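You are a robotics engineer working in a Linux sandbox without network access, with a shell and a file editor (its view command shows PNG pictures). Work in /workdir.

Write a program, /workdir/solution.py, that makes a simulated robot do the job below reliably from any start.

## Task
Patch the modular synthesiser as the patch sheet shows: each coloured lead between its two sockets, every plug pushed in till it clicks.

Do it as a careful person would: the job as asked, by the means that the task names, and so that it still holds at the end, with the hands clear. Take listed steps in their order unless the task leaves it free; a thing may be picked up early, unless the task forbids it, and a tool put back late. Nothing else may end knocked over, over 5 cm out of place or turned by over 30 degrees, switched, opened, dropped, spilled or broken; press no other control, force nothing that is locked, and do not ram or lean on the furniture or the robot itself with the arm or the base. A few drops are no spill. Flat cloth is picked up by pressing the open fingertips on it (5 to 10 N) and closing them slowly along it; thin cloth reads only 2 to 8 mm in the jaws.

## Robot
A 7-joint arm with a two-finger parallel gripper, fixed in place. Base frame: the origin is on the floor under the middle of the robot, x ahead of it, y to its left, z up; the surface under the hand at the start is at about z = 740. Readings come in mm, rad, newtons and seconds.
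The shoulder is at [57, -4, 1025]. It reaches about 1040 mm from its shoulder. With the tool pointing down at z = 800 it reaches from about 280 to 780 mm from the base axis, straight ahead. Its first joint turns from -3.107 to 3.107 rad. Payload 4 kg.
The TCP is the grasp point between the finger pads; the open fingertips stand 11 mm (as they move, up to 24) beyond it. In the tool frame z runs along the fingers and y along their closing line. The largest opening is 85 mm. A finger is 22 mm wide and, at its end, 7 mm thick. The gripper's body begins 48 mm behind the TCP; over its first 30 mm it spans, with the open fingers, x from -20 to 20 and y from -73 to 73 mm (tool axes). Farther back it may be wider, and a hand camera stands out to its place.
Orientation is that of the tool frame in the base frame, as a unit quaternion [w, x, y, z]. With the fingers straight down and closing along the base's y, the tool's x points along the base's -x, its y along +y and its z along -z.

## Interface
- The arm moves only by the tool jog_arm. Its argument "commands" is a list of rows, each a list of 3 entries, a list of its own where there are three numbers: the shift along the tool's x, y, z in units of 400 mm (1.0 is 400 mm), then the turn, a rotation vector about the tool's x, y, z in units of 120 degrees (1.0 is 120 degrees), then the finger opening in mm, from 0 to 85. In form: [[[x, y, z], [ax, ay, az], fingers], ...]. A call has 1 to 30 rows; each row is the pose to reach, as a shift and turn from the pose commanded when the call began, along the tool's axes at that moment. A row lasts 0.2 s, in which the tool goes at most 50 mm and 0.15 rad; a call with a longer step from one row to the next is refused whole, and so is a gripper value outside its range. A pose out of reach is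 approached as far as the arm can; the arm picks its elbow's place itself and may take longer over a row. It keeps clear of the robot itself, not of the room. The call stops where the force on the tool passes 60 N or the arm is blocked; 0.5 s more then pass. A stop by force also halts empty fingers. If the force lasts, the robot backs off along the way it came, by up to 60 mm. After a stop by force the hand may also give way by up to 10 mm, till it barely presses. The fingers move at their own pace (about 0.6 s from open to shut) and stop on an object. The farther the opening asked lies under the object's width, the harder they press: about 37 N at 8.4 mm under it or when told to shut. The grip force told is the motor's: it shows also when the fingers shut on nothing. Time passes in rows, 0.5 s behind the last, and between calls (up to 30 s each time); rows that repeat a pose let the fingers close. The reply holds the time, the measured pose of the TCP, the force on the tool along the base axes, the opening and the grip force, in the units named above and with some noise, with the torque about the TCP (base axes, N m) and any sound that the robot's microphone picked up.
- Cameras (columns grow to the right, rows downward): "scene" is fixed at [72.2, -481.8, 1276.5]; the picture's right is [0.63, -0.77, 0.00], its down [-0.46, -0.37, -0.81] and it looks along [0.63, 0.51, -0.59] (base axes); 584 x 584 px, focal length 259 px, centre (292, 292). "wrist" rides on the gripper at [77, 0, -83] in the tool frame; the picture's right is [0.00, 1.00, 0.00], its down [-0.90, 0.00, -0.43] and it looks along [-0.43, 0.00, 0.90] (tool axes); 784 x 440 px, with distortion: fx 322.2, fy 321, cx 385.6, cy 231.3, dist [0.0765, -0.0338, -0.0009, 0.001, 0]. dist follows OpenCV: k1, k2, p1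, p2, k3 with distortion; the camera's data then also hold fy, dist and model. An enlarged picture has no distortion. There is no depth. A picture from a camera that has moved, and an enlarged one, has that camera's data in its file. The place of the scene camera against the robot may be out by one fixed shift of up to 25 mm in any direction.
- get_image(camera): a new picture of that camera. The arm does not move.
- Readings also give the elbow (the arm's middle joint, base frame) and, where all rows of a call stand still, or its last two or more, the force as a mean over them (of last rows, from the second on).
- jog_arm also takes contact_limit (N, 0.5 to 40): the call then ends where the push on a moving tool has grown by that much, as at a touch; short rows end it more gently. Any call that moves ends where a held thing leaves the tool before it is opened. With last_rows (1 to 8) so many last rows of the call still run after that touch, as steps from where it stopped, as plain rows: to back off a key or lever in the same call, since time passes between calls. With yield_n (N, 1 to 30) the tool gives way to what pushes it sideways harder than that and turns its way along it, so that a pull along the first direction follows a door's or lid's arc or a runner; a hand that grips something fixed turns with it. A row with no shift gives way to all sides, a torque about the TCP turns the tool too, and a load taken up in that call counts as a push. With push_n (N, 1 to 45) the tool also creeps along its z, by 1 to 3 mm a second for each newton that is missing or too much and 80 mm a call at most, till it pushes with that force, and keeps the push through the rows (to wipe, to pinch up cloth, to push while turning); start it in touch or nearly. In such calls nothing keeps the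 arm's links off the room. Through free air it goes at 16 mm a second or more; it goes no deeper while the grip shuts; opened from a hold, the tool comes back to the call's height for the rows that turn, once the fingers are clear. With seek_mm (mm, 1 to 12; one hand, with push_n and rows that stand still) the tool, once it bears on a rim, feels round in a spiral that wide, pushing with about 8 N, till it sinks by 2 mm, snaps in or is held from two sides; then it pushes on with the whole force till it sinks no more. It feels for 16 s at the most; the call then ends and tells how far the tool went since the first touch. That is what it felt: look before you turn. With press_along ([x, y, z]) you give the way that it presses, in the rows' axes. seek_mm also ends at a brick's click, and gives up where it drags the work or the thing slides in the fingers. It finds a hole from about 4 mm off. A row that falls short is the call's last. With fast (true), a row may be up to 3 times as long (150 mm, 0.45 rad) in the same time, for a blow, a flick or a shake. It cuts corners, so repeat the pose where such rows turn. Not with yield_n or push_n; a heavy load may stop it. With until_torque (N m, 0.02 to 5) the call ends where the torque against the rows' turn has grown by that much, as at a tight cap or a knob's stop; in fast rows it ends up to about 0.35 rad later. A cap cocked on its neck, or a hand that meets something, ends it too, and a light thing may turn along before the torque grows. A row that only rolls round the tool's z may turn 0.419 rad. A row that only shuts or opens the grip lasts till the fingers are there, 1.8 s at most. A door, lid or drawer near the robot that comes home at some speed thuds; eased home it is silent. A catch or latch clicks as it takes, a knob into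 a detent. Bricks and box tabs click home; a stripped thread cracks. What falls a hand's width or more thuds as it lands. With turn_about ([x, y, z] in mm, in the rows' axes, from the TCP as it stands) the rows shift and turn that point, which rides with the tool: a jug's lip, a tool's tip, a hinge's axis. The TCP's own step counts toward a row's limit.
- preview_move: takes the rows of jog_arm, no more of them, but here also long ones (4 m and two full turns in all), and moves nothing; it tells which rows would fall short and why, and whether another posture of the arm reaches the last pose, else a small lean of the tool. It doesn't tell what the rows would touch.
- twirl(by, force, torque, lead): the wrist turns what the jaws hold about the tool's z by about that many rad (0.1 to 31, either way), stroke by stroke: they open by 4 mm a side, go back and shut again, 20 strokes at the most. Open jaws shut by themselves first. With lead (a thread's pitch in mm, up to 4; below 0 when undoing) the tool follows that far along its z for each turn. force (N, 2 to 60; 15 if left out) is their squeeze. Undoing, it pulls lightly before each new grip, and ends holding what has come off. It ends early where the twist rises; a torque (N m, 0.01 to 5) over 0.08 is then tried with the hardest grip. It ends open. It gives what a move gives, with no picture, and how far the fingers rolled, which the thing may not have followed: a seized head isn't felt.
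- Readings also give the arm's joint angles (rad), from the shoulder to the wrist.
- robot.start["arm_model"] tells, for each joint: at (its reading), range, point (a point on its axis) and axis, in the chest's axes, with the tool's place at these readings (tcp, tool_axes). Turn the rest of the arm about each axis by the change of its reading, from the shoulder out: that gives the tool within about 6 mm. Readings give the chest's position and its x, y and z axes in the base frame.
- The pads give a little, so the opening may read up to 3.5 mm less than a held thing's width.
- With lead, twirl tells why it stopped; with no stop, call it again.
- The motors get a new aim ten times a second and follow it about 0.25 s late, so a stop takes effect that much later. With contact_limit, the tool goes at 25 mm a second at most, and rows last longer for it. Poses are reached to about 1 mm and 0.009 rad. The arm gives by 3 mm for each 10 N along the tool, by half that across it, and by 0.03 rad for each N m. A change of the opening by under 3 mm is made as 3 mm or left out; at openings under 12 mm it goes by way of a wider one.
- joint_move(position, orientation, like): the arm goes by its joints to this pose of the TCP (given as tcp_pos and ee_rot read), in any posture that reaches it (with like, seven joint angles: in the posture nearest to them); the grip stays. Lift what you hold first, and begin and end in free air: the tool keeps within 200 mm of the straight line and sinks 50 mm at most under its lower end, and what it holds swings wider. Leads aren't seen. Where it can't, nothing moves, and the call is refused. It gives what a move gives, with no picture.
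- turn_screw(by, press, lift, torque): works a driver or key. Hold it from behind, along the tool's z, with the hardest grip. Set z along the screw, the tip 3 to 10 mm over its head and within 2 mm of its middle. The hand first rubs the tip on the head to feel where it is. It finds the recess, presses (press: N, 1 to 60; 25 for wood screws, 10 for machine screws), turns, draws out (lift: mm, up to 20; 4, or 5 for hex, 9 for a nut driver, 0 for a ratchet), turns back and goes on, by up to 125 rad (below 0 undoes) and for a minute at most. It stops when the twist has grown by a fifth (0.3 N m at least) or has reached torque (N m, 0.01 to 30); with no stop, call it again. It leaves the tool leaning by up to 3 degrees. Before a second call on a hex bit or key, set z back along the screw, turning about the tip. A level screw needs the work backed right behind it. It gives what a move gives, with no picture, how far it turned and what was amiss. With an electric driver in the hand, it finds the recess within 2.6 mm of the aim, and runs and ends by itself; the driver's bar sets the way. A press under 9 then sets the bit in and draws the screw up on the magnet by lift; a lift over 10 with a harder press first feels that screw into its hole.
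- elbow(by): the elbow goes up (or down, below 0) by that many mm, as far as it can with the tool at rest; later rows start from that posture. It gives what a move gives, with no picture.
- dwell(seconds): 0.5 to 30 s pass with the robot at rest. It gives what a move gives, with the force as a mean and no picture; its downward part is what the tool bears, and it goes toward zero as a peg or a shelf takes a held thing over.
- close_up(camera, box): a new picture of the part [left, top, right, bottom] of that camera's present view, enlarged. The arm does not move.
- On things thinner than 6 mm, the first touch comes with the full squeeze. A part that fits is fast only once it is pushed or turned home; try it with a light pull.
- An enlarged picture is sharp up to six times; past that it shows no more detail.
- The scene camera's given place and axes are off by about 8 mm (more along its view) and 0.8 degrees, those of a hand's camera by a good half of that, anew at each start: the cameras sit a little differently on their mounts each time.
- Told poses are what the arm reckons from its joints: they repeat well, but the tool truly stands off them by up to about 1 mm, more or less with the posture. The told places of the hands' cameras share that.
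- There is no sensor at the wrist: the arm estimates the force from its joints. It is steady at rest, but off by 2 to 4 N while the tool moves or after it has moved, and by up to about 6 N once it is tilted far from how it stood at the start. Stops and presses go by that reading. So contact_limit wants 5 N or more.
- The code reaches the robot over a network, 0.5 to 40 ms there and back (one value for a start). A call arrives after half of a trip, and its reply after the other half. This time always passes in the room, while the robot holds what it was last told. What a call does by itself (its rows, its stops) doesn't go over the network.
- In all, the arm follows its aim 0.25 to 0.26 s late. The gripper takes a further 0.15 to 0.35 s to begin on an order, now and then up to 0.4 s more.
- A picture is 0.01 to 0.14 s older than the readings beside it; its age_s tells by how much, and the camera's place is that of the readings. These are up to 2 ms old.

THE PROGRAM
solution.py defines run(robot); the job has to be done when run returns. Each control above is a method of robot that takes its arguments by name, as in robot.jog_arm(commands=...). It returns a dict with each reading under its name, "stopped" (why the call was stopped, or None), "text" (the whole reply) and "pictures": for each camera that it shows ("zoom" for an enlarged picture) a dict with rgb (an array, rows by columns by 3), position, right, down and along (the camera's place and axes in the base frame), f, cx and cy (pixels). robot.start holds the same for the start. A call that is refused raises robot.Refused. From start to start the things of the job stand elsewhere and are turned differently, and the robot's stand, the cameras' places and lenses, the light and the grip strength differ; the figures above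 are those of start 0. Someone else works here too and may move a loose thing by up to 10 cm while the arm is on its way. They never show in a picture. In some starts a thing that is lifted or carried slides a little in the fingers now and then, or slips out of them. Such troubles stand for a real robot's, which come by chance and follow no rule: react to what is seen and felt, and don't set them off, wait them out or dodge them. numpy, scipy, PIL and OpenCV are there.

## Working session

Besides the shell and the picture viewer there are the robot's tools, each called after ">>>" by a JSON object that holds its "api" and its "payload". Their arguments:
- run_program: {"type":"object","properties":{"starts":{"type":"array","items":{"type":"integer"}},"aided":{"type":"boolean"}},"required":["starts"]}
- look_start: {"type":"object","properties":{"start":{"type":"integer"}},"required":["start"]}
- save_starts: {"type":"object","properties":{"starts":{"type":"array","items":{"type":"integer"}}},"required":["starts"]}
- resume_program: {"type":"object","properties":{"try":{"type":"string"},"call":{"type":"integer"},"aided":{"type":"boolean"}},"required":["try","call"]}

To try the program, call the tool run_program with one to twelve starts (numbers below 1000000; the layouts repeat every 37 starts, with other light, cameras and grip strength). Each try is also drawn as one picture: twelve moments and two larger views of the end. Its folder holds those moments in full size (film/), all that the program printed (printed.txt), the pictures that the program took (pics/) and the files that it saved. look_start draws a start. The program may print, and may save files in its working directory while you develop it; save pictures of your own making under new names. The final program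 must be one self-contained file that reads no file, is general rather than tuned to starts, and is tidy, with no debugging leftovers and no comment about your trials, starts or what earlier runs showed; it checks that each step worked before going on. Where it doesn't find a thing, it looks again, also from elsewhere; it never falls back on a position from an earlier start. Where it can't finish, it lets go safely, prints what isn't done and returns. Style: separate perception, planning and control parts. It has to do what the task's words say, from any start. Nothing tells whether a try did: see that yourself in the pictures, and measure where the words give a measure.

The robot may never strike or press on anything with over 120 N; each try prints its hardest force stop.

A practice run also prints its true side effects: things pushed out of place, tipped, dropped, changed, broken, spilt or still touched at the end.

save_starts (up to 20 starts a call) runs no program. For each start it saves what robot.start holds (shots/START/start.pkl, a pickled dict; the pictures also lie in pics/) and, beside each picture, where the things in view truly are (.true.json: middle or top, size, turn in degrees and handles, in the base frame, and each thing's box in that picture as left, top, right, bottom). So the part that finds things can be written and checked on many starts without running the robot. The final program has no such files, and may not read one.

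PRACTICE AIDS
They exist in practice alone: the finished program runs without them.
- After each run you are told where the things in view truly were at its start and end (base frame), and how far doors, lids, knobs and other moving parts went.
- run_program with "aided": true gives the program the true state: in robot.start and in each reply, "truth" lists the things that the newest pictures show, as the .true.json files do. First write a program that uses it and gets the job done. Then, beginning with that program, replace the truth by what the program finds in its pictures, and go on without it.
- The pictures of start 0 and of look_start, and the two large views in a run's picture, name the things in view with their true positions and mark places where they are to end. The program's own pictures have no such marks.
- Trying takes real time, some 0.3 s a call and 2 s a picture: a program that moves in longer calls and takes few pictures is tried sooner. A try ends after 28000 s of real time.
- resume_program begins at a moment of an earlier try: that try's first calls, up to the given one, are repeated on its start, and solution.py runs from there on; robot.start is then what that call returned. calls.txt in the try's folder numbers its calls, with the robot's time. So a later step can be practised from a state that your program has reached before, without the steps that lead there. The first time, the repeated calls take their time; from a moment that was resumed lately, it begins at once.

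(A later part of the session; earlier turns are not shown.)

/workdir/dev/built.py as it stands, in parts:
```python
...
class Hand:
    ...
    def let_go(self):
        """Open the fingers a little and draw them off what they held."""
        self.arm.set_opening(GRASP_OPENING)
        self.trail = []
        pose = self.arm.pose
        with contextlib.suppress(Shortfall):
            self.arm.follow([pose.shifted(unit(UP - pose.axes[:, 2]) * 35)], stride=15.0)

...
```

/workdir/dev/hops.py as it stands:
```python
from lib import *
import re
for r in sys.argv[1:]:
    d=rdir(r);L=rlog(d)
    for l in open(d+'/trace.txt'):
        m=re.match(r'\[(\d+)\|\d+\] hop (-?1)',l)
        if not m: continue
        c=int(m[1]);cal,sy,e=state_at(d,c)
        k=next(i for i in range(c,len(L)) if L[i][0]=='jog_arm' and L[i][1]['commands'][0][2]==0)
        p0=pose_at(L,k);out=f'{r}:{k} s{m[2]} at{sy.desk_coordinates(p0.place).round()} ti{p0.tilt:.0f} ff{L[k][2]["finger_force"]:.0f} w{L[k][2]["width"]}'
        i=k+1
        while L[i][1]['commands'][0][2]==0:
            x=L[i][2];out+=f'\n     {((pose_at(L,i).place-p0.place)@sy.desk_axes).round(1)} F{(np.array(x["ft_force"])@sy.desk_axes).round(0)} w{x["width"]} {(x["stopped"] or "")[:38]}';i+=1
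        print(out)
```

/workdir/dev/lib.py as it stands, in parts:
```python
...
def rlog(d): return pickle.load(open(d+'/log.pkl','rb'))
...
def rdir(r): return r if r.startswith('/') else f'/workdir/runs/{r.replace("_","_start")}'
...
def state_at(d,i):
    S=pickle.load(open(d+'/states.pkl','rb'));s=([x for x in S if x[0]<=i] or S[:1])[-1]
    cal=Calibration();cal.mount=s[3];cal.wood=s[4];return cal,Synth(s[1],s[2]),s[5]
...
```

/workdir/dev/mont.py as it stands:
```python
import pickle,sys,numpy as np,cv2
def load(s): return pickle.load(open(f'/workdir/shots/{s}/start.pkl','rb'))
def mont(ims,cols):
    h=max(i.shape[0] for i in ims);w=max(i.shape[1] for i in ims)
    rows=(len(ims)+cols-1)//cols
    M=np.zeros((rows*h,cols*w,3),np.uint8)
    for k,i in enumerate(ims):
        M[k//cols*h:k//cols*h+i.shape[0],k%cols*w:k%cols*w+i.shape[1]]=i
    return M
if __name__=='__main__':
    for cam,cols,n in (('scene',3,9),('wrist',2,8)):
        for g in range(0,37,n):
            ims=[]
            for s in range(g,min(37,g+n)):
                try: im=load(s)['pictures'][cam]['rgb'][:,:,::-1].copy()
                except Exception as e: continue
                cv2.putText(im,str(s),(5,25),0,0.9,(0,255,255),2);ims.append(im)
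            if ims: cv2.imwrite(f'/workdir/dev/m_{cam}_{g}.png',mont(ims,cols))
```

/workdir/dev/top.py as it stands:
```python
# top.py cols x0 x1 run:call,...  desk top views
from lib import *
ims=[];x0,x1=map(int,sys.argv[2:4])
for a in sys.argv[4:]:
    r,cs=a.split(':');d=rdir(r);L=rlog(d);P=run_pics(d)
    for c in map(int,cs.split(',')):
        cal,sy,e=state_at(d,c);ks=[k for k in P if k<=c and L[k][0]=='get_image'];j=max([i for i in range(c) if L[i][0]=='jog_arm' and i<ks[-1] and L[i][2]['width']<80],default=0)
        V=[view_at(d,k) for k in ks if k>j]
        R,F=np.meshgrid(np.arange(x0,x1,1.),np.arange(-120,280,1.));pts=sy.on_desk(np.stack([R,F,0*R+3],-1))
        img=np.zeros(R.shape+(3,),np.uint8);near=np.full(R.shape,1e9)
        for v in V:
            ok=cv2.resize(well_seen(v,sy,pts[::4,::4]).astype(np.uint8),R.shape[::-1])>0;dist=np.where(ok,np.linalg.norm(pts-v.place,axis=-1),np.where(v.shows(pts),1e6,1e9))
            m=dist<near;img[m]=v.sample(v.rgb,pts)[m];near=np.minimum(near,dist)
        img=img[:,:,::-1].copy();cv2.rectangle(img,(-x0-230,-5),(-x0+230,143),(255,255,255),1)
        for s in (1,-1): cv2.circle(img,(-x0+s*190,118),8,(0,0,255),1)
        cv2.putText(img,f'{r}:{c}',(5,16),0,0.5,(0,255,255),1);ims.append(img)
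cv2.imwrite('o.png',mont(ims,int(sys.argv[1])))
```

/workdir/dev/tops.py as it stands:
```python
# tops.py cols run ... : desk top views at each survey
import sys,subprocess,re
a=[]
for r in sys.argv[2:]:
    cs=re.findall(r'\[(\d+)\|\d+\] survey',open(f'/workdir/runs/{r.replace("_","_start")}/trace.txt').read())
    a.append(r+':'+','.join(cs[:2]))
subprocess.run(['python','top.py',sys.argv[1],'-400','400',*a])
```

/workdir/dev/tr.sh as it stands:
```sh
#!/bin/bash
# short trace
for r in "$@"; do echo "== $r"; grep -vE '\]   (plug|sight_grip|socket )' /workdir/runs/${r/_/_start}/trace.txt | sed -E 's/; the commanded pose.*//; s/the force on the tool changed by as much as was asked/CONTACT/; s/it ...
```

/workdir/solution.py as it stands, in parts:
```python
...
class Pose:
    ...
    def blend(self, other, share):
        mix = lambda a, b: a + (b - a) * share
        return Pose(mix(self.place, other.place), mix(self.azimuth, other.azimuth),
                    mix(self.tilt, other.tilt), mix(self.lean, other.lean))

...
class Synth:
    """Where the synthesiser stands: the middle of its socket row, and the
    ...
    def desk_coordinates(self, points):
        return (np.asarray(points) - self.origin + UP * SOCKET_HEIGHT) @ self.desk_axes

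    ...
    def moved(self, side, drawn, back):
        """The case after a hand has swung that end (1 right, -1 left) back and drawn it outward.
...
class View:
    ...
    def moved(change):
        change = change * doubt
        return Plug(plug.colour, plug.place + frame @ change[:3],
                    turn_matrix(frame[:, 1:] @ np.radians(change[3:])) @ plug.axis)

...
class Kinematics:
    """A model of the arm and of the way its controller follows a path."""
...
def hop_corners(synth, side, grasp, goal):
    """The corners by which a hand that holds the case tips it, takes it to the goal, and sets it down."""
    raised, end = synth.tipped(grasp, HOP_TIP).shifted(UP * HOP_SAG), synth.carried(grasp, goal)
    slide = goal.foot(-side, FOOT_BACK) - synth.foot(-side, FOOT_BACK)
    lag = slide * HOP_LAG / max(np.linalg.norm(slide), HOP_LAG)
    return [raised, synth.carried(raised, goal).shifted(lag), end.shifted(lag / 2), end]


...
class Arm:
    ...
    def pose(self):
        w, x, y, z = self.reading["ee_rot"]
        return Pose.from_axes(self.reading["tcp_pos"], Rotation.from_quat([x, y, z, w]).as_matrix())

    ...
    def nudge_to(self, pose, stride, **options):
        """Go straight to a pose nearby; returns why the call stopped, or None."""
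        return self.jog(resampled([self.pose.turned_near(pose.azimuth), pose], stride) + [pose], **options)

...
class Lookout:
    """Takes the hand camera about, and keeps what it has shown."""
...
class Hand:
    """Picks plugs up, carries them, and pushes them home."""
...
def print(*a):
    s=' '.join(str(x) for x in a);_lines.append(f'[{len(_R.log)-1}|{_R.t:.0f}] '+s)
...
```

>>> {"api": "run_program", "payload": {"starts": [126,129,151,161,162,167,175], "aided": true}}

```text
start 126: the program ran to its end; ended at 322 s after 107 calls; force stops 0; side effects: none; picture: runs/030_start126/film.png
truly, at the start (base frame, mm): red synthesiser lead middle [664.0, 218.0, 746.0]; red synthesiser plug middle [548.0, 177.0, 747.0], turned -60.0 degrees; red synthesiser plug middle [581.0, 134.0, 747.0], turned -55.0 degrees; yellow synthesiser lead middle [84.0, 689.0, 743.0]; blue synthesiser lead middle [170.0, 346.0, 743.0]; blue synthesiser plug middle [285.0, 312.0, 747.0], turned 84.0 degrees; blue synthesiser plug middle [290.0, 357.0, 747.0], turned 84.0 degrees; green synthesiser lead middle [218.0, 524.0, 743.0]; purple synthesiser lead middle [657.0, 191.0, 744.0]; purple synthesiser plug middle [612.0, 80.0, 747.0], turned -12.0 degrees; purple synthesiser plug middle [651.0, 72.0, 747.0], turned -10.0 degrees; modular synthesiser middle [427.0, 433.0, 804.0], turned -47.0 degrees
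truly, at the end (base frame, mm): red synthesiser lead middle [664.0, 218.0, 746.0]; red synthesiser plug middle [548.0, 177.0, 748.0], turned -60.0 degrees; red synthesiser plug middle [581.0, 134.0, 747.0], turned -55.0 degrees; yellow synthesiser lead middle [84.0, 689.0, 743.0]; blue synthesiser lead middle [267.0, 419.0, 830.0]; blue synthesiser plug middle [380.0, 446.0, 801.0], turned 94.0 degrees; blue synthesiser plug middle [341.0, 507.0, 800.0], turned 123.0 degrees; green synthesiser lead middle [218.0, 524.0, 743.0]; purple synthesiser lead middle [657.0, 191.0, 744.0]; purple synthesiser plug middle [612.0, 80.0, 747.0], turned -12.0 degrees; purple synthesiser plug middle [651.0, 72.0, 747.0], turned -10.0 degrees
[107|322] Stopped, as round limit of the test. Not done: red in socket 1, red in socket 5, yellow in socket 2, yellow in socket 8, green in socket 7, green in socket 10, purple in socket 9, purple in socket 11. | setbacks 0 | real 403

start 129: the program ran to its end; ended at 354 s after 106 calls; force stops 0; side effects: none; picture: runs/030_start129/film.png
truly, at the start (base frame, mm): red synthesiser lead middle [423.0, -238.0, 743.0]; red synthesiser plug middle [304.0, -229.0, 747.0], turned -83.0 degrees; red synthesiser plug middle [309.0, -274.0, 747.0], turned -83.0 degrees; yellow synthesiser lead middle [552.0, 409.0, 743.0]; yellow synthesiser plug middle [420.0, 381.0, 747.0], turned -68.0 degrees; yellow synthesiser plug middle [437.0, 338.0, 747.0], turned -68.0 degrees; blue synthesiser lead middle [306.0, -27.0, 743.0]; blue synthesiser plug middle [308.0, -148.0, 747.0], turned 12.0 degrees; blue synthesiser plug middle [353.0, -138.0, 747.0], turned 12.0 degrees; green synthesiser lead middle [442.0,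 197.0, 743.0]; green synthesiser plug middle [350.0, 223.0, 747.0], turned -123.0 degrees; green synthesiser plug middle [324.0, 185.0, 747.0], turned -123.0 degrees; purple synthesiser lead middle [432.0, -430.0, 743.0]; purple synthesiser plug middle [311.0, -428.0, 747.0], turned -80.0 degrees; purple synthesiser plug middle [320.0, -473.0, 747.0], turned -80.0 degrees; modular synthesiser middle [520.0, -55.0, 804.0], turned -98.0 degrees
truly, at the end (base frame, mm): red synthesiser lead middle [370.0, 33.0, 826.0]; red synthesiser plug middle [478.0, -32.0, 801.0], turned 66.0 degrees; red synthesiser plug middle [471.0, 111.0, 800.0], turned 96.0 degrees; yellow synthesiser lead middle [552.0, 409.0, 743.0]; yellow synthesiser plug middle [420.0, 381.0, 747.0], turned -68.0 degrees; yellow synthesiser plug middle [437.0, 338.0, 747.0], turned -68.0 degrees; blue synthesiser lead middle [306.0, -27.0, 743.0]; blue synthesiser plug middle [308.0, -148.0, 747.0], turned 12.0 degrees; blue synthesiser plug middle [353.0, -138.0, 747.0], turned 12.0 degrees; green synthesiser lead middle [442.0, 197.0, 743.0]; green synthesiser plug middle [350.0, 223.0, 747.0], turned -123.0 degrees; green synthesiser plug middle [324.0, 185.0, 747.0], turned -123.0 degrees; purple synthesiser lead middle [432.0, -430.0, 743.0]; purple synthesiser plug middle [311.0, -428.0, 747.0], turned -80.0 degrees; purple synthesiser plug middle [320.0, -473.0, 747.0], turned -80.0 degrees
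[105|354] Stopped, as round limit of the test. Not done: yellow in socket 2, yellow in socket 8, blue in socket 4, blue in socket 6, green in socket 7, green in socket 10, purple in socket 9, purple in socket 11. | setbacks 0 | real 423

start 151: the program ran to its end; ended at 304 s after 106 calls; force stops 0; side effects: none; picture: runs/030_start151/film.png
truly, at the start (base frame, mm): red synthesiser lead middle [680.0, 204.0, 743.0]; red synthesiser plug middle [560.0, 191.0, 747.0], turned -73.0 degrees; red synthesiser plug middle [574.0, 148.0, 747.0], turned -73.0 degrees; yellow synthesiser lead middle [240.0, 710.0, 743.0]; yellow synthesiser plug middle [108.0, 685.0, 747.0], turned -69.0 degrees; yellow synthesiser plug middle [124.0, 642.0, 747.0], turned -69.0 degrees; blue synthesiser lead middle [410.0, 376.0, 743.0]; blue synthesiser plug middle [407.0, 255.0, 747.0], turned 10.0 degrees; blue synthesiser plug middle [452.0, 263.0, 747.0], turned 10.0 degrees; green synthesiser lead middle [322.0, 526.0, 743.0]; green synthesiser plug middle [217.0, 467.0, 747.0], turned -50.0 degrees; green synthesiser plug middle [246.0, 432.0, 747.0], turned -50.0 degrees; purple synthesiser lead middle [844.0, 129.0, 743.0]; purple synthesiser plug middle [723.0, 122.0, 747.0], turned -76.0 degrees; purple synthesiser plug middle [734.0, 78.0, 747.0], turned -76.0 degrees
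truly, at the end (base frame, mm): red synthesiser lead middle [680.0, 204.0, 743.0]; red synthesiser plug middle [560.0, 191.0, 747.0], turned -73.0 degrees; red synthesiser plug middle [574.0, 148.0, 747.0], turned -73.0 degrees; yellow synthesiser lead middle [240.0, 710.0, 743.0]; yellow synthesiser plug middle [108.0, 685.0, 747.0], turned -69.0 degrees; yellow synthesiser plug middle [124.0, 642.0, 747.0], turned -69.0 degrees; blue synthesiser lead middle [380.0, 439.0, 829.0]; blue synthesiser plug middle [485.0, 489.0, 801.0], turned 106.0 degrees; blue synthesiser plug middle [433.0, 540.0, 800.0], turned 128.0 degrees; green synthesiser lead middle [322.0, 526.0, 743.0]; green synthesiser plug middle [217.0, 467.0, 747.0], turned -50.0 degrees; green synthesiser plug middle [246.0, 432.0, 747.0], turned -50.0 degrees; purple synthesiser lead middle [844.0, 129.0, 743.0]; purple synthesiser plug middle [723.0, 122.0, 747.0], turned -76.0 degrees; purple synthesiser plug middle [734.0, 78.0, 747.0], turned -76.0 degrees
[104|304] Stopped, as round limit of the test. Not done: red in socket 1, red in socket 5, yellow in socket 2, yellow in socket 8, green in socket 7, green in socket 10, purple in socket 9, purple in socket 11. | setbacks 0 | real 378

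start 161: the program ran to its end; ended at 297 s after 98 calls; force stops 0; side effects: none; picture: runs/030_start161/film.png
truly, at the start (base frame, mm): red synthesiser lead middle [473.0, -317.0, 743.0]; red synthesiser plug middle [353.0, -306.0, 747.0], turned -84.0 degrees; red synthesiser plug middle [358.0, -352.0, 747.0], turned -84.0 degrees; yellow synthesiser lead middle [530.0, 324.0, 743.0]; yellow synthesiser plug middle [397.0, 352.0, 747.0], turned -112.0 degrees; blue synthesiser lead middle [356.0, -56.0, 743.0]; blue synthesiser plug middle [287.0, -155.0, 747.0], turned -24.0 degrees; blue synthesiser plug middle [329.0, -173.0, 747.0], turned -24.0 degrees; green synthesiser lead middle [455.0, 157.0, 743.0]; green synthesiser plug middle [347.0, 210.0, 747.0], turned -105.0 degrees; green synthesiser plug middle [335.0, 165.0, 747.0], turned -105.0 degrees; purple synthesiser lead middle [517.0, -472.0, 743.0]; purple synthesiser plug middle [398.0, -454.0, 747.0], turned -88.0 degrees; purple synthesiser plug middle [399.0, -500.0, 747.0], turned -88.0 degrees; modular synthesiser middle [529.0, -55.0, 804.0], turned -99.0 degrees; patch sheet middle [802.0, -175.0, 873.0], turned -102.0 degrees
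truly, at the end (base frame, mm): red synthesiser lead middle [473.0, -317.0, 743.0]; red synthesiser plug middle [353.0, -306.0, 748.0], turned -84.0 degrees; red synthesiser plug middle [358.0, -352.0, 747.0], turned -84.0 degrees; blue synthesiser lead middle [411.0, 52.0, 821.0]; blue synthesiser plug middle [519.0, 55.0, 800.0], turned 71.0 degrees; blue synthesiser plug middle [498.0, -13.0, 800.0], turned 133.0 degrees; purple synthesiser lead middle [517.0, -472.0, 743.0]; purple synthesiser plug middle [398.0, -454.0, 747.0], turned -88.0 degrees; purple synthesiser plug middle [399.0, -500.0, 747.0], turned -88.0 degrees
[98|297] Stopped, as round limit of the test. Not done: red in socket 1, red in socket 5, yellow in socket 2, yellow in socket 8, green in socket 7, green in socket 10, purple in socket 9, purple in socket 11. | setbacks 0 | real 382

start 162: the program ran to its end; ended at 267 s after 91 calls; force stops 0; side effects: none; picture: runs/030_start162/film.png
truly, at the start (base frame, mm): red synthesiser lead middle [432.0, 294.0, 743.0]; red synthesiser plug middle [337.0, 221.0, 747.0], turned -41.0 degrees; red synthesiser plug middle [372.0, 191.0, 747.0], turned -41.0 degrees; yellow synthesiser lead middle [40.0, 786.0, 743.0]; yellow synthesiser plug middle [-86.0, 736.0, 747.0], turned -59.0 degrees; yellow synthesiser plug middle [-62.0, 697.0, 747.0], turned -59.0 degrees; blue synthesiser lead middle [156.0, 403.0, 743.0]; blue synthesiser plug middle [247.0, 324.0, 747.0], turned 60.0 degrees; blue synthesiser plug middle [270.0, 363.0, 747.0], turned 60.0 degrees; green synthesiser lead middle [202.0, 710.0, 743.0]; green synthesiser plug middle [83.0, 690.0, 747.0], turned -70.0 degrees; green synthesiser plug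 middle [99.0, 647.0, 747.0], turned -70.0 degrees; purple synthesiser lead middle [634.0, 294.0, 743.0]; purple synthesiser plug middle [591.0, 181.0, 747.0], turned -10.0 degrees; purple synthesiser plug middle [636.0, 173.0, 747.0], turned -10.0 degrees; modular synthesiser middle [330.0, 484.0, 804.0], turned -43.0 degrees
truly, at the end (base frame, mm): red synthesiser lead middle [432.0, 294.0, 743.0]; red synthesiser plug middle [337.0, 221.0, 747.0], turned -41.0 degrees; red synthesiser plug middle [371.0, 191.0, 747.0], turned -41.0 degrees; yellow synthesiser lead middle [40.0, 786.0, 743.0]; yellow synthesiser plug middle [-86.0, 736.0, 747.0], turned -59.0 degrees; yellow synthesiser plug middle [-62.0, 697.0, 747.0], turned -59.0 degrees; blue synthesiser lead middle [249.0, 345.0, 833.0]; blue synthesiser plug middle [335.0, 419.0, 800.0], turned 147.0 degrees; blue synthesiser plug middle [275.0, 459.0, 801.0], turned 178.0 degrees; green synthesiser lead middle [216.0, 678.0, 743.0]; green synthesiser plug middle [87.0, 693.0, 747.0], turned -88.0 degrees; green synthesiser plug middle [110.0, 652.0, 748.0], turned -87.0 degrees; purple synthesiser lead middle [634.0, 294.0, 743.0]; purple synthesiser plug middle [591.0, 181.0, 747.0], turned -10.0 degrees; purple synthesiser plug middle [636.0, 173.0, 747.0], turned -10.0 degrees
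[91|267] Stopped, as round limit of the test. Not done: red in socket 1, red in socket 5, yellow in socket 2, yellow in socket 8, green in socket 7, green in socket 10, purple in socket 9, purple in socket 11. | setbacks 0 | real 360

start 167: the program ran to its end; ended at 191 s after 66 calls; force stops 0; side effects: none; picture: runs/030_start167/film.png
truly, at the start (base frame, mm): red synthesiser lead middle [635.0, -193.0, 743.0]; red synthesiser plug middle [515.0, -201.0, 747.0], turned -75.0 degrees; red synthesiser plug middle [527.0, -245.0, 747.0], turned -75.0 degrees; yellow synthesiser lead middle [572.0, 433.0, 743.0]; yellow synthesiser plug middle [437.0, 438.0, 747.0], turned -82.0 degrees; yellow synthesiser plug middle [443.0, 392.0, 747.0], turned -82.0 degrees; blue synthesiser lead middle [504.0, 63.0, 743.0]; blue synthesiser plug middle [438.0, -38.0, 747.0], turned -22.0 degrees; blue synthesiser plug middle [480.0, -55.0, 747.0], turned -22.0 degrees; green synthesiser lead middle [620.0, 229.0, 743.0]; green synthesiser plug middle [500.0, 240.0, 747.0], turned -84.0 degrees; green synthesiser plug middle [505.0, 194.0, 747.0], turned -84.0 degrees; purple synthesiser lead middle [670.0, -430.0, 743.0]; purple synthesiser plug middle [571.0, -361.0, 747.0], turned -114.0 degrees; purple synthesiser plug middle [552.0, -403.0, 747.0], turned -114.0 degrees; modular synthesiser middle [679.0, 44.0, 804.0], turned -90.0 degrees
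truly, at the end (base frame, mm): red synthesiser lead middle [635.0, -193.0, 743.0]; red synthesiser plug middle [515.0, -201.0, 748.0], turned -75.0 degrees; red synthesiser plug middle [527.0, -245.0, 747.0], turned -75.0 degrees; yellow synthesiser lead middle [572.0, 433.0, 743.0]; yellow synthesiser plug middle [437.0, 438.0, 747.0], turned -82.0 degrees; yellow synthesiser plug middle [443.0, 392.0, 747.0], turned -82.0 degrees; blue synthesiser lead middle [504.0, 63.0, 743.0]; blue synthesiser plug middle [438.0, -38.0, 747.0], turned -22.0 degrees; blue synthesiser plug middle [480.0, -55.0, 747.0], turned -22.0 degrees; green synthesiser lead middle [623.0, 242.0, 743.0]; green synthesiser plug middle [509.0, 243.0, 748.0], turned -74.0 degrees; green synthesiser plug middle [506.0, 194.0, 748.0], turned -81.0 degrees; purple synthesiser lead middle [670.0, -430.0, 743.0]; purple synthesiser plug middle [571.0, -361.0, 747.0], turned -114.0 degrees; purple synthesiser plug middle [552.0, -403.0, 747.0], turned -114.0 degrees
[66|191] Stopped, as round limit of the test. Not done: red in socket 1, red in socket 5, yellow in socket 2, yellow in socket 8, blue in socket 4, blue in socket 6, green in socket 7, green in socket 10, purple in socket 9, purple in socket 11. | setbacks 3 | real 181

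start 175: the program ran to its end; ended at 307 s after 98 calls; force stops 0; side effects: none; picture: runs/030_start175/film.png
truly, at the start (base frame, mm): red synthesiser lead middle [583.0, 166.0, 743.0]; red synthesiser plug middle [463.0, 160.0, 747.0], turned -76.0 degrees; red synthesiser plug middle [474.0, 116.0, 747.0], turned -76.0 degrees; yellow synthesiser lead middle [124.0, 642.0, 743.0]; yellow synthesiser plug middle [16.0, 561.0, 747.0], turned -44.0 degrees; yellow synthesiser plug middle [49.0, 529.0, 747.0], turned -44.0 degrees; blue synthesiser lead middle [353.0, 330.0, 743.0]; blue synthesiser plug middle [352.0, 209.0, 747.0], turned 10.0 degrees; blue synthesiser plug middle [397.0, 217.0, 747.0], turned 10.0 degrees; green synthesiser lead middle [250.0, 471.0, 743.0]; green synthesiser plug middle [131.0, 453.0, 747.0], turned -70.0 degrees; green synthesiser plug middle [146.0, 409.0, 747.0], turned -70.0 degrees; purple synthesiser lead middle [807.0, 87.0, 743.0]; purple synthesiser plug middle [699.0, 33.0, 747.0], turned -53.0 degrees; purple synthesiser plug middle [727.0, -4.0, 747.0], turned -53.0 degrees
truly, at the end (base frame, mm): red synthesiser lead middle [583.0, 166.0, 743.0]; red synthesiser plug middle [463.0, 160.0, 747.0], turned -76.0 degrees; red synthesiser plug middle [474.0, 116.0, 747.0], turned -76.0 degrees; yellow synthesiser lead middle [124.0, 642.0, 743.0]; yellow synthesiser plug middle [16.0, 561.0, 747.0], turned -44.0 degrees; yellow synthesiser plug middle [49.0, 529.0, 747.0], turned -44.0 degrees; blue synthesiser lead middle [319.0, 359.0, 830.0]; blue synthesiser plug middle [414.0, 426.0, 800.0], turned 113.0 degrees; blue synthesiser plug middle [356.0, 467.0, 800.0], turned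 144.0 degrees; green synthesiser lead middle [250.0, 471.0, 743.0]; green synthesiser plug middle [131.0, 453.0, 748.0], turned -70.0 degrees; green synthesiser plug middle [146.0, 409.0, 747.0], turned -70.0 degrees; purple synthesiser lead middle [807.0, 87.0, 743.0]; purple synthesiser plug middle [699.0, 33.0, 747.0], turned -53.0 degrees; purple synthesiser plug middle [727.0, -4.0, 747.0], turned -53.0 degrees
[98|307] Stopped, as round limit of the test. Not done: red in socket 1, red in socket 5, yellow in socket 2, yellow in socket 8, green in socket 7, green in socket 10, purple in socket 9, purple in socket 11. | setbacks 0 | real 384
```

```bash
cd /workdir/dev; R="030_126 030_129 030_151 030_161 030_162 030_167 030_175"; python hops.py $R; ./tr.sh $R | grep -E '==|loop|hop|Setback'; rm -f o.png; python tops.py 2 030_162 030_167
```

```text
030_126:27 s-1 at[-223.   27.   58.] ti55 ff24 w14.1
     [-23.1 -84.    7.3] F[-2. -3. 11.] w14.1 
030_129:25 s1 at[220.  20.  71.] ti18 ff38 w14.0
     [ 36.3 -75.2   0.7] F[ -1.  -4. -14.] w14.0 
030_151:33 s-1 at[-223.   28.   59.] ti-55 ff38 w13.9
     [-21.4 -69.5   3.6] F[-2. -2.  1.] w13.9 
030_161:27 s-1 at[-224.   26.   63.] ti-42 ff31 w14.0
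     [-19.  -61.6   3.4] F[-3. -1. -3.] w14.0 
030_162:23 s1 at[223.  22.  72.] ti18 ff34 w14.0
     [ 65.7 -69.7   3.9] F[-4. -2. -6.] w14.0 
030_167:23 s-1 at[-222.   21.   71.] ti18 ff32 w13.9
     [-57.1 -29.5  37.5] F[ 1.  1. -0.] w0.0 stopped in row 13: the held thing left
030_167:39 s-1 at[-222.   21.   71.] ti18 ff32 w13.9
     [-46.6  -8.5  26.1] F[0. 1. 0.] w0.0 stopped in row 13: the held thing left
030_167:55 s-1 at[-222.   22.   70.] ti18 ff32 w13.9
     [-42.2  15.6  26.3] F[ 1. -1.  1.] w0.0 stopped in row 13: the held thing left
030_175:23 s-1 at[-224.   21.   71.] ti18 ff29 w13.9
     [-16.6 -53.8   3.2] F[ 2. -1. -8.] w13.9 
== 030_126
[18|56]   loop green -16 off None
[18|56] hop -1 [-23 -2.] [-16 -74.]
[43|144]   loop green 29 off 39
[107|322]   loop green 29 off 39
== 030_129
[20|77]   loop red -26 off None
[20|77] hop 1 [ 30 -70.] [37 1.]
[40|137]   loop red 20 off 40
== 030_151
[24|63]   loop green -24 off None
[24|63] hop -1 [-19 -1.] [-14 -61.]
[44|148]   loop green 29 off 33
[75|246]   loop green 29 off 33
[104|304]   loop green 28 off 33
== 030_161
[18|69]   loop green -22 off None
[18|69] hop -1 [-18 -1.] [-14 -57.]
[38|142]   loop green 24 off 29
[69|236]   loop green 24 off 28
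[98|297]   loop green 22 off 29
== 030_162
[18|53]   loop red -11 off None
[18|53] hop 1 [ 62 -62.] [69 9.]
[35|128]   loop red 23 off 60
[62|207]   loop red 22 off 60
[91|267]   loop red 22 off 60
== 030_167
[18|64]   loop red 27 off None
[18|64]   loop green -20 off None
[18|64] hop -1 [-49 12.] [-48 -16.]
[24|92] Setback: the end of the case did not stay lifted
[34|114]   loop green -11 off 16
[34|114] hop -1 [-37 11.] [-37 3.]
[40|130] Setback: the end of the case did not stay lifted
[50|153]   loop green -13 off 28
[50|153] hop -1 [-33 13.] [-33 25.]
[56|170] Setback: the end of the case did not stay lifted
[66|191]   loop green -16 off 33
== 030_175
[18|65]   loop green -20 off None
[18|65] hop -1 [-18 0.] [-15 -48.]
[34|128]   loop green 13 off 25
[65|221]   loop green 14 off 25
[98|307]   loop green 12 off 24
```

View /workdir/dev/o.png

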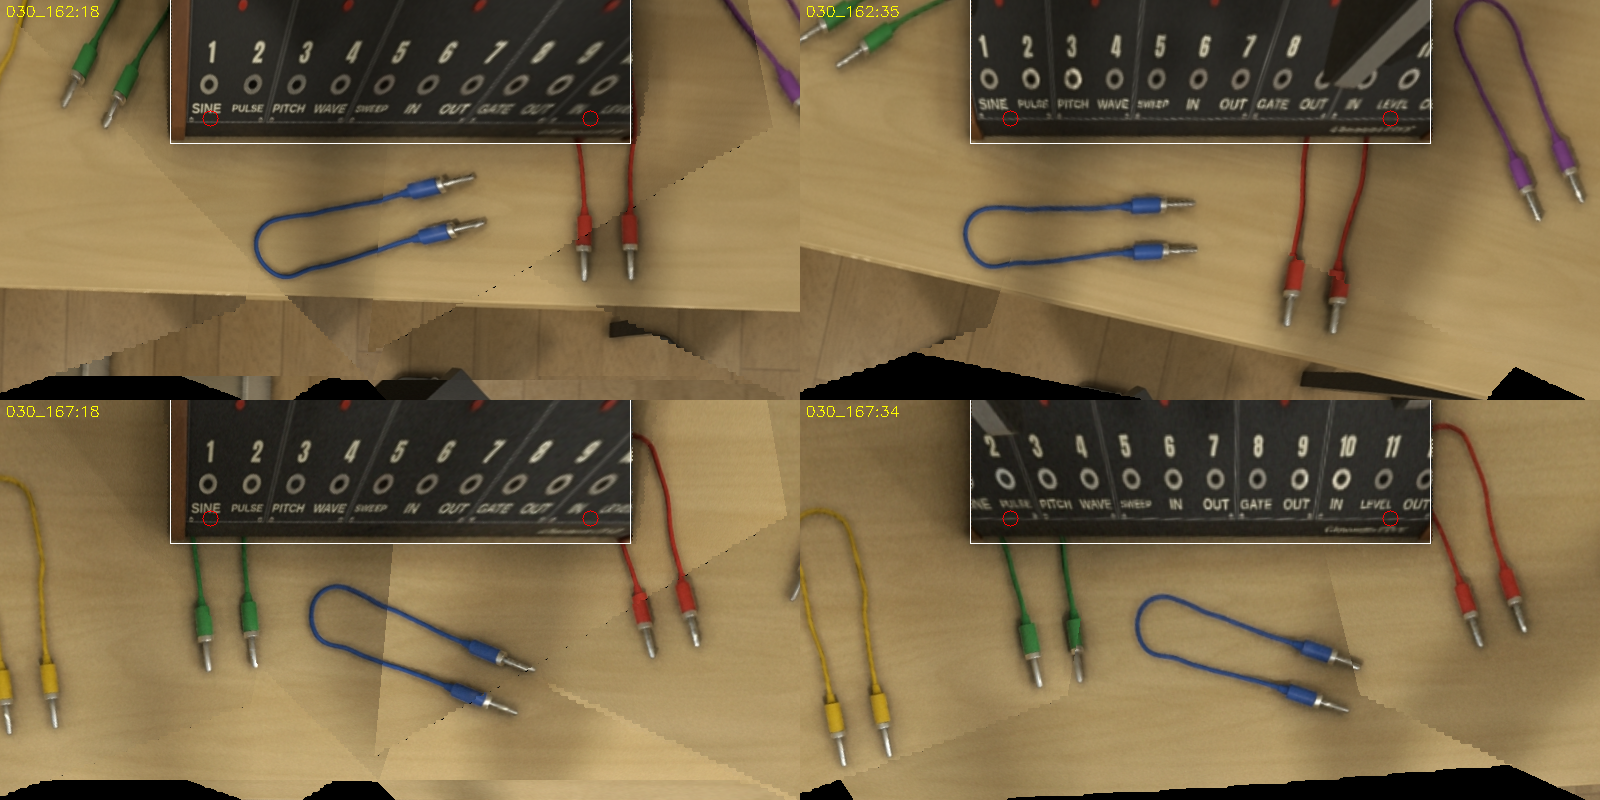

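```bash
cd /workdir/dev; cat mkrise.py; python q.py 030_167 19-25; sed -n 1,80p src/50_kin.py
```

```text
from lib import *
r,c=sys.argv[1],int(sys.argv[2])
cal,sy,e=state_at(rdir(r),c);L=rlog(rdir(r));S=L[0][2]
start={k:S[k] for k in ('arm_model','chest position','chest axes')}
src=''.join(open(f).read() for f in sorted(glob.glob('src/*.py')))
open('../solution.py','w').write(src+f'''
def run(robot):
    np.set_printoptions(suppress=True,precision=1)
    arm=object.__new__(Arm);arm.robot=robot;arm.reading=robot.start;arm.opening=24.0;arm.clicks=0;arm.kinematics=Kinematics({start})
    sy=Synth(np.array({sy.origin.tolist()}),{float(sy.azimuth)})
    lo=Lookout(arm);lo.synth=sy;sh=lo.shake
    def pic(n):
        robot.get_image(camera='wrist');robot.get_image(camera='scene');print(n,sy.desk_coordinates(arm.pose.place),round(arm.pose.azimuth-sy.azimuth),np.array(arm.reading['ft_force'])@sy.desk_axes,arm.width)
    def shake(*a):
        pic('stop');sh(*a);pic(a)
    lo.shake=shake;lo.rise();pic('end')
''')
19 joint_move t81.5 [-223.   46.  215.] az0 ti23 le12 F [0.9 0.  1. ] w 85.2 j [ 0.4   0.44 -0.12  1.71  0.14  0.54  2.5 ] {} 0 
20 jog_arm t83.2 [-223.   46.  215.] az0 ti23 le12 F [ 0.8 -0.1  0.9] w 24.0 j [ 0.4   0.44 -0.12  1.71  0.14  0.54  2.5 ] {} 2 
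21 jog_arm t85.4 [-222.   29.   77.] az0 ti18 le0 F [ 1.7 -0.2  1.4] w 24.0 j [0.57 0.74 0.04 1.61 0.26 0.54 2.4 ] {} 8 
22 jog_arm t87.5 [-223.   21.   71.] az0 ti18 le0 F [1.2 0.5 2.1] w 24.5 j [0.57 0.76 0.04 1.59 0.27 0.53 2.39] {'contact_limit': 6} 10 stopped in row 8: the force on the tool changed by as much a
23 jog_arm t88.8 [-222.   21.   71.] az-0 ti18 le-0 F [3.1 0.7 2.7] w 13.9 j [0.57 0.76 0.04 1.59 0.27 0.53 2.39] {} 2 
24 jog_arm t91.9 [-279.   -9.  108.] az-3 ti10 le1 F [ 1.4  0.9 -0.1] w 0.0 j [ 0.52  0.87 -0.08  1.17  0.18  0.95  2.43] {} 21 stopped in row 13: the held thing left the tool; the command
25 jog_arm t93.3 [-278.   -8.  105.] az-3 ti10 le1 F [1.2 1.2 0.7] w 24.0 j [ 0.52  0.87 -0.08  1.18  0.18  0.94  2.43] {} 2 
# =============================================================================
# Planning: the arm
# =============================================================================

UPPER_ARM, FOREARM, HAND_LENGTH = 421.0, 314.4, 309.5
WRIST_NEAREST, WRIST_FARTHEST = 275.0, 722.0
MAST_PLACE, MAST_CLEARANCE = np.array([-58.0, 170.0]), 92.0
BACKGROUND_FRONT, BACKGROUND_HEIGHT = -250.0, 320.0
JOINT_ROOM, MOST_STRAIN = 0.45, 0.17
ROW_TURN = 8.0


def block_corners(xs, ys, zs):
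    return list(itertools.product(xs, ys, zs))


@functools.lru_cache(maxsize=None)
def hand_outline(opening):
    """Points on the outside of the hand and wrist, in tool axes."""
    outer = opening / 2 + FINGER_THICKNESS
    knuckle = 62 + opening * 0.14
    rim = [(42 * math.cos(a), 42 * math.sin(a), z)
           for a in np.arange(0, 6.28, 0.785) for z in (-100, -160, -230, -300, -350)]
    return np.array(
        block_corners((-11, 11), (-opening / 2 - 7, opening / 2 + 7), (FINGER_TIP,))
        + block_corners((-11, 11), (-outer, outer), (15, 0))
        + block_corners((-18, 18), (-outer - 14, outer + 14), (-15,))
        + block_corners((-20, 20), (-knuckle, -30, 0, 30, knuckle), (-50, -75))
        + block_corners((-53, -30), (-16, 16), (-80, -120))
        + [(x, y, z) for x, z in ((63, -94), (87, -80), (98, -103)) for y in (-14, 14)]
        + block_corners((40, 76), (-46, 0, 46), (-140, -165)) + rim, float)


def needs_flip(first, last):
    return abs(first[4] - last[4]) > 2.2


class Kinematics:
    """A model of the arm and of the way its controller follows a path."""

    def __init__(self, start):
        model = start["arm_model"]
        chest, chest_axes = np.array(start["chest position"]), np.array(start["chest axes"]).T
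        self.rest = np.array(model["at"])
        self.points = np.array(model["point"]) @ chest_axes.T + chest
        self.joint_axes = np.array([unit(chest_axes @ axis) for axis in model["axis"]])
        self.tool_place = chest_axes @ model["tcp"] + chest
        u, _, vt = np.linalg.svd(chest_axes @ np.array(model["tool_axes"]).T)
        self.tool_axes = u @ vt
        self.shoulder = np.array([*self.points[0, :2], self.points[1, 2]])
        self.limits = np.array(model["range"]) + (0.05, -0.05)
        self.limits[3, 0] = 0.25

    def forward(self, joints):
        """The tool's place and axes, the Jacobian (per metre), and a point of each joint."""
        turn, shift = np.eye(3), np.zeros(3)
        points, axes = np.empty((7, 3)), np.empty((7, 3))
        for i, (point, axis) in enumerate(zip(self.points, self.joint_axes)):
            points[i], axes[i] = turn @ point + shift, turn @ axis
            turn = turn @ turn_matrix(axis * (joints[i] - self.rest[i]))
            shift = points[i] - turn @ point
        place = turn @ self.tool_place + shift
        return place, turn @ self.tool_axes, np.vstack([np.cross(axes, place - points).T / 1000, axes.T]), points

    def step(self, joints, pose):
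        """The joints after a short move to the pose, the elbow giving way to the mast; None where it falls short."""
        joints = self._solve(joints, pose)
        if joints is None or self.clear_of_itself(joints):
            return joints
        return next(filter(self.clear_of_itself, self._swung(joints, pose, 0.2)), None)

    def _swung(self, joints, pose, angle):
        """The postures in that pose with the elbow swung a little either way."""
        swing = angle * np.linalg.svd(self.forward(joints)[2])[2][-1]
        trials = [self._solve(np.clip(joints + way * swing, *self.limits.T), pose) for way in (1, -1)]
        return [trial for trial in trials if trial is not None]

    def _solve(self, joints, pose):
        target_axes = pose.axes
        for _ in range(8):
```

```bash
cd /workdir/dev; cat > mkexp.py <<'E'
# mkexp.py run call body.py : resume experiment with arm, sy, lo, hand, pic()
from lib import *
r,c=sys.argv[1],int(sys.argv[2])
cal,sy,e=state_at(rdir(r),c);L=rlog(rdir(r));S=L[0][2]
start={k:S[k] for k in ('arm_model','chest position','chest axes')}
src=''.join(open(f).read() for f in sorted(glob.glob('src/*.py')))
op=[x[1]['commands'][-1][2] for x in L[:c+1] if x[0]=='jog_arm'][-1]
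body=''.join('    '+l for l in open(sys.argv[3]))
open('../solution.py','w').write(src+f'''
def run(robot):
    np.set_printoptions(suppress=True,precision=1)
    arm=object.__new__(Arm);arm.robot=robot;arm.reading=robot.start;arm.opening={op};arm.clicks=0;arm.kinematics=Kinematics({start})
    sy=Synth(np.array({sy.origin.tolist()}),{float(sy.azimuth)})
    lo=Lookout(arm);lo.synth=sy;hand=Hand(arm,lo)
    def say(n):
        print(n,sy.desk_coordinates(arm.pose.place),round(arm.pose.azimuth-sy.azimuth,1),round(arm.pose.tilt,1),round(arm.pose.lean,1),'F',np.array(arm.reading['ft_force'])@sy.desk_axes,'M',(np.array(arm.reading['moment'])@sy.desk_axes*10).round(),arm.width,(arm.reading.get('stopped') or '')[:50])
    def pic(n):
        robot.get_image(camera='wrist');say(n)
'''+body)
E
cat > x1.py <<'E'
g=arm.pose;pic('grasp')
goal=sy.moved(-1,39,8)
c=hop_corners(sy,-1,g,goal)
print([sy.desk_coordinates(p.place) for p in c])
for s in (0.33,0.66,1):
    arm.nudge_to(g.blend(c[0],s),8.);pic('lift')
for s in np.arange(1,7)/6:
    arm.nudge_to(c[0].blend(c[1],s),8.);pic('draw')
    if arm.width<5: break
E
python mkexp.py 030_167 23 x1.py
```

```text
(no output)
```

>>> {"api": "resume_program", "payload": {"try": "030_start167", "call": 23, "aided": true}}

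```text
start 167: the program ran to its end; ended at 95 s after 11 calls; force stops 0; side effects: none; picture: runs/031_start167/film.png
truly, at the start (base frame, mm): red synthesiser lead middle [635.0, -193.0, 743.0]; red synthesiser plug middle [515.0, -201.0, 747.0], turned -75.0 degrees; red synthesiser plug middle [527.0, -245.0, 747.0], turned -75.0 degrees; yellow synthesiser lead middle [572.0, 433.0, 743.0]; yellow synthesiser plug middle [437.0, 438.0, 747.0], turned -82.0 degrees; yellow synthesiser plug middle [443.0, 392.0, 747.0], turned -82.0 degrees; blue synthesiser lead middle [504.0, 63.0, 743.0]; blue synthesiser plug middle [438.0, -38.0, 747.0], turned -22.0 degrees; blue synthesiser plug middle [480.0, -55.0, 747.0], turned -22.0 degrees; green synthesiser lead middle [620.0, 229.0, 743.0]; green synthesiser plug middle [500.0, 240.0, 747.0], turned -84.0 degrees; green synthesiser plug middle [505.0, 194.0, 747.0], turned -84.0 degrees; purple synthesiser lead middle [670.0, -430.0, 743.0]; purple synthesiser plug middle [571.0, -361.0, 747.0], turned -114.0 degrees; purple synthesiser plug middle [552.0, -403.0, 747.0], turned -114.0 degrees; modular synthesiser middle [679.0, 44.0, 804.0], turned -90.0 degrees
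truly, at the end (base frame, mm): red synthesiser lead middle [635.0, -193.0, 743.0]; red synthesiser plug middle [515.0, -201.0, 748.0], turned -75.0 degrees; red synthesiser plug middle [527.0, -245.0, 747.0], turned -75.0 degrees; yellow synthesiser lead middle [572.0, 433.0, 743.0]; yellow synthesiser plug middle [437.0, 438.0, 747.0], turned -82.0 degrees; yellow synthesiser plug middle [443.0, 392.0, 747.0], turned -82.0 degrees; blue synthesiser lead middle [504.0, 63.0, 743.0]; blue synthesiser plug middle [438.0, -38.0, 747.0], turned -22.0 degrees; blue synthesiser plug middle [480.0, -55.0, 747.0], turned -22.0 degrees; green synthesiser lead middle [620.0, 229.0, 743.0]; green synthesiser plug middle [500.0, 240.0, 747.0], turned -84.0 degrees; green synthesiser plug middle [505.0, 194.0, 747.0], turned -84.0 degrees; purple synthesiser lead middle [670.0, -430.0, 743.0]; purple synthesiser plug middle [571.0, -361.0, 747.0], turned -114.0 degrees; purple synthesiser plug middle [552.0, -403.0, 747.0], turned -114.0 degrees; modular synthesiser middle [679.0, 52.0, 804.0], turned -91.0 degrees
grasp [-222.    21.    70.8] -0.1 18.1 -0.0 F [3.1 0.7 2.7] M [-3. -5.  2.] 13.9 
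[array([-222. ,    8.1,   96.3]), array([-271.1,   14.9,   96.3]), array([-266.6,   26.2,   70.8]), array([-261.9,   24.6,   70.8])]
lift [-221.8   19.8   71.8] -0.2 14.2 -0.1 F [  2.    3.4 -10. ] M [-2. -1.  5.] 13.9 
lift [-221.9   10.5   90.3] -0.1 12.2 -0.0 F [  2.3  -0.4 -16.7] M [-4. -2.  1.] 13.9 
lift [-221.     8.6   97.2] -0.1 9.3 -0.0 F [  4.   -1.9 -17.6] M [-4. -3.  2.] 13.9 
draw [-222.2    8.5   94.8] -0.8 9.1 -0.8 F [ 11.1  -0.3 -16.6] M [-4. -2.  1.] 13.9 
draw [-250.     8.9  104.5] -0.1 10.0 0.7 F [1.6 0.3 2. ] M [-1. -6.  3.] 0.0 stopped in row 4: the held thing left the tool; th
```

```bash
cd /workdir/dev; cat > x1.py <<'E'
g=arm.pose;pic('grasp')
goal=sy.moved(-1,-42,0)
c=hop_corners(sy,-1,g,goal)
print([sy.desk_coordinates(p.place) for p in c])
arm.nudge_to(c[0],8.);pic('lift')
for s in np.arange(1,5)/4:
    arm.nudge_to(c[0].blend(c[1],s),8.);pic('push')
    if arm.width<5: break
arm.nudge_to(c[2],8.);arm.nudge_to(c[3],8.);pic('down');hand.let_go();pic('off')
E
python mkexp.py 030_167 23 x1.py
```

```text
(no output)
```

>>> {"api": "resume_program", "payload": {"try": "030_start167", "call": 23, "aided": true}}

```text
start 167: the program ran to its end; ended at 102 s after 17 calls; force stops 0; side effects: none; picture: runs/032_start167/film.png
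truly, at the start (base frame, mm): red synthesiser lead middle [635.0, -193.0, 743.0]; red synthesiser plug middle [515.0, -201.0, 747.0], turned -75.0 degrees; red synthesiser plug middle [527.0, -245.0, 747.0], turned -75.0 degrees; yellow synthesiser lead middle [572.0, 433.0, 743.0]; yellow synthesiser plug middle [437.0, 438.0, 747.0], turned -82.0 degrees; yellow synthesiser plug middle [443.0, 392.0, 747.0], turned -82.0 degrees; blue synthesiser lead middle [504.0, 63.0, 743.0]; blue synthesiser plug middle [438.0, -38.0, 747.0], turned -22.0 degrees; blue synthesiser plug middle [480.0, -55.0, 747.0], turned -22.0 degrees; green synthesiser lead middle [620.0, 229.0, 743.0]; green synthesiser plug middle [500.0, 240.0, 747.0], turned -84.0 degrees; green synthesiser plug middle [505.0, 194.0, 747.0], turned -84.0 degrees; purple synthesiser lead middle [670.0, -430.0, 743.0]; purple synthesiser plug middle [571.0, -361.0, 747.0], turned -114.0 degrees; purple synthesiser plug middle [552.0, -403.0, 747.0], turned -114.0 degrees; modular synthesiser middle [679.0, 44.0, 804.0], turned -90.0 degrees
truly, at the end (base frame, mm): red synthesiser lead middle [635.0, -193.0, 743.0]; red synthesiser plug middle [515.0, -201.0, 748.0], turned -75.0 degrees; red synthesiser plug middle [527.0, -245.0, 748.0], turned -75.0 degrees; yellow synthesiser lead middle [572.0, 433.0, 743.0]; yellow synthesiser plug middle [437.0, 438.0, 747.0], turned -82.0 degrees; yellow synthesiser plug middle [443.0, 392.0, 747.0], turned -82.0 degrees; blue synthesiser lead middle [504.0, 63.0, 743.0]; blue synthesiser plug middle [438.0, -38.0, 747.0], turned -22.0 degrees; blue synthesiser plug middle [480.0, -55.0, 747.0], turned -22.0 degrees; green synthesiser lead middle [620.0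, 229.0, 743.0]; green synthesiser plug middle [500.0, 240.0, 747.0], turned -84.0 degrees; green synthesiser plug middle [505.0, 194.0, 747.0], turned -84.0 degrees; purple synthesiser lead middle [670.0, -430.0, 743.0]; purple synthesiser plug middle [571.0, -361.0, 747.0], turned -114.0 degrees; purple synthesiser plug middle [552.0, -403.0, 747.0], turned -114.0 degrees; modular synthesiser middle [697.0, -5.0, 804.0], turned -90.0 degrees
grasp [-222.    21.    70.8] -0.1 18.1 -0.0 F [3.1 0.7 2.7] M [-3. -5.  2.] 13.9 
[array([-222. ,    8.1,   96.3]), array([-172.8,   -8.8,   96.3]), array([-177.6,    5.6,   70.8]), array([-182.3,    7.3,   70.8])]
lift [-222.4   10.1   86.3] -0.0 8.4 -0.1 F [  1.2   2.3 -17.4] M [-6. -3.  1.] 13.9 
push [-221.1    5.6   98.9] 0.6 9.0 1.0 F [-13.    2.7 -14.6] M [-5. -2.  3.] 13.9 
push [-202.4    1.7   98.8] 0.4 9.4 0.4 F [-16.7   6.7 -12.6] M [-5. -6.  4.] 13.9 
push [-185.3   -3.8   96.4] -0.1 9.1 -0.0 F [-16.9   7.6 -11.2] M [-5. -5.  4.] 13.9 
push [-171.5   -9.5   96.4] -0.2 8.7 -0.4 F [-14.5   6.4 -13.1] M [-6. -6.  5.] 13.9 
down [-172.5    2.2   71.8] -0.9 18.8 -0.6 F [ 1.2 -4.3 -8.8] M [-3. -4.  5.] 13.9 
off [-172.3   11.7  108.7] -0.9 18.8 -0.5 F [1.3 0.7 1. ] M [-1. -5.  3.] 23.6
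```

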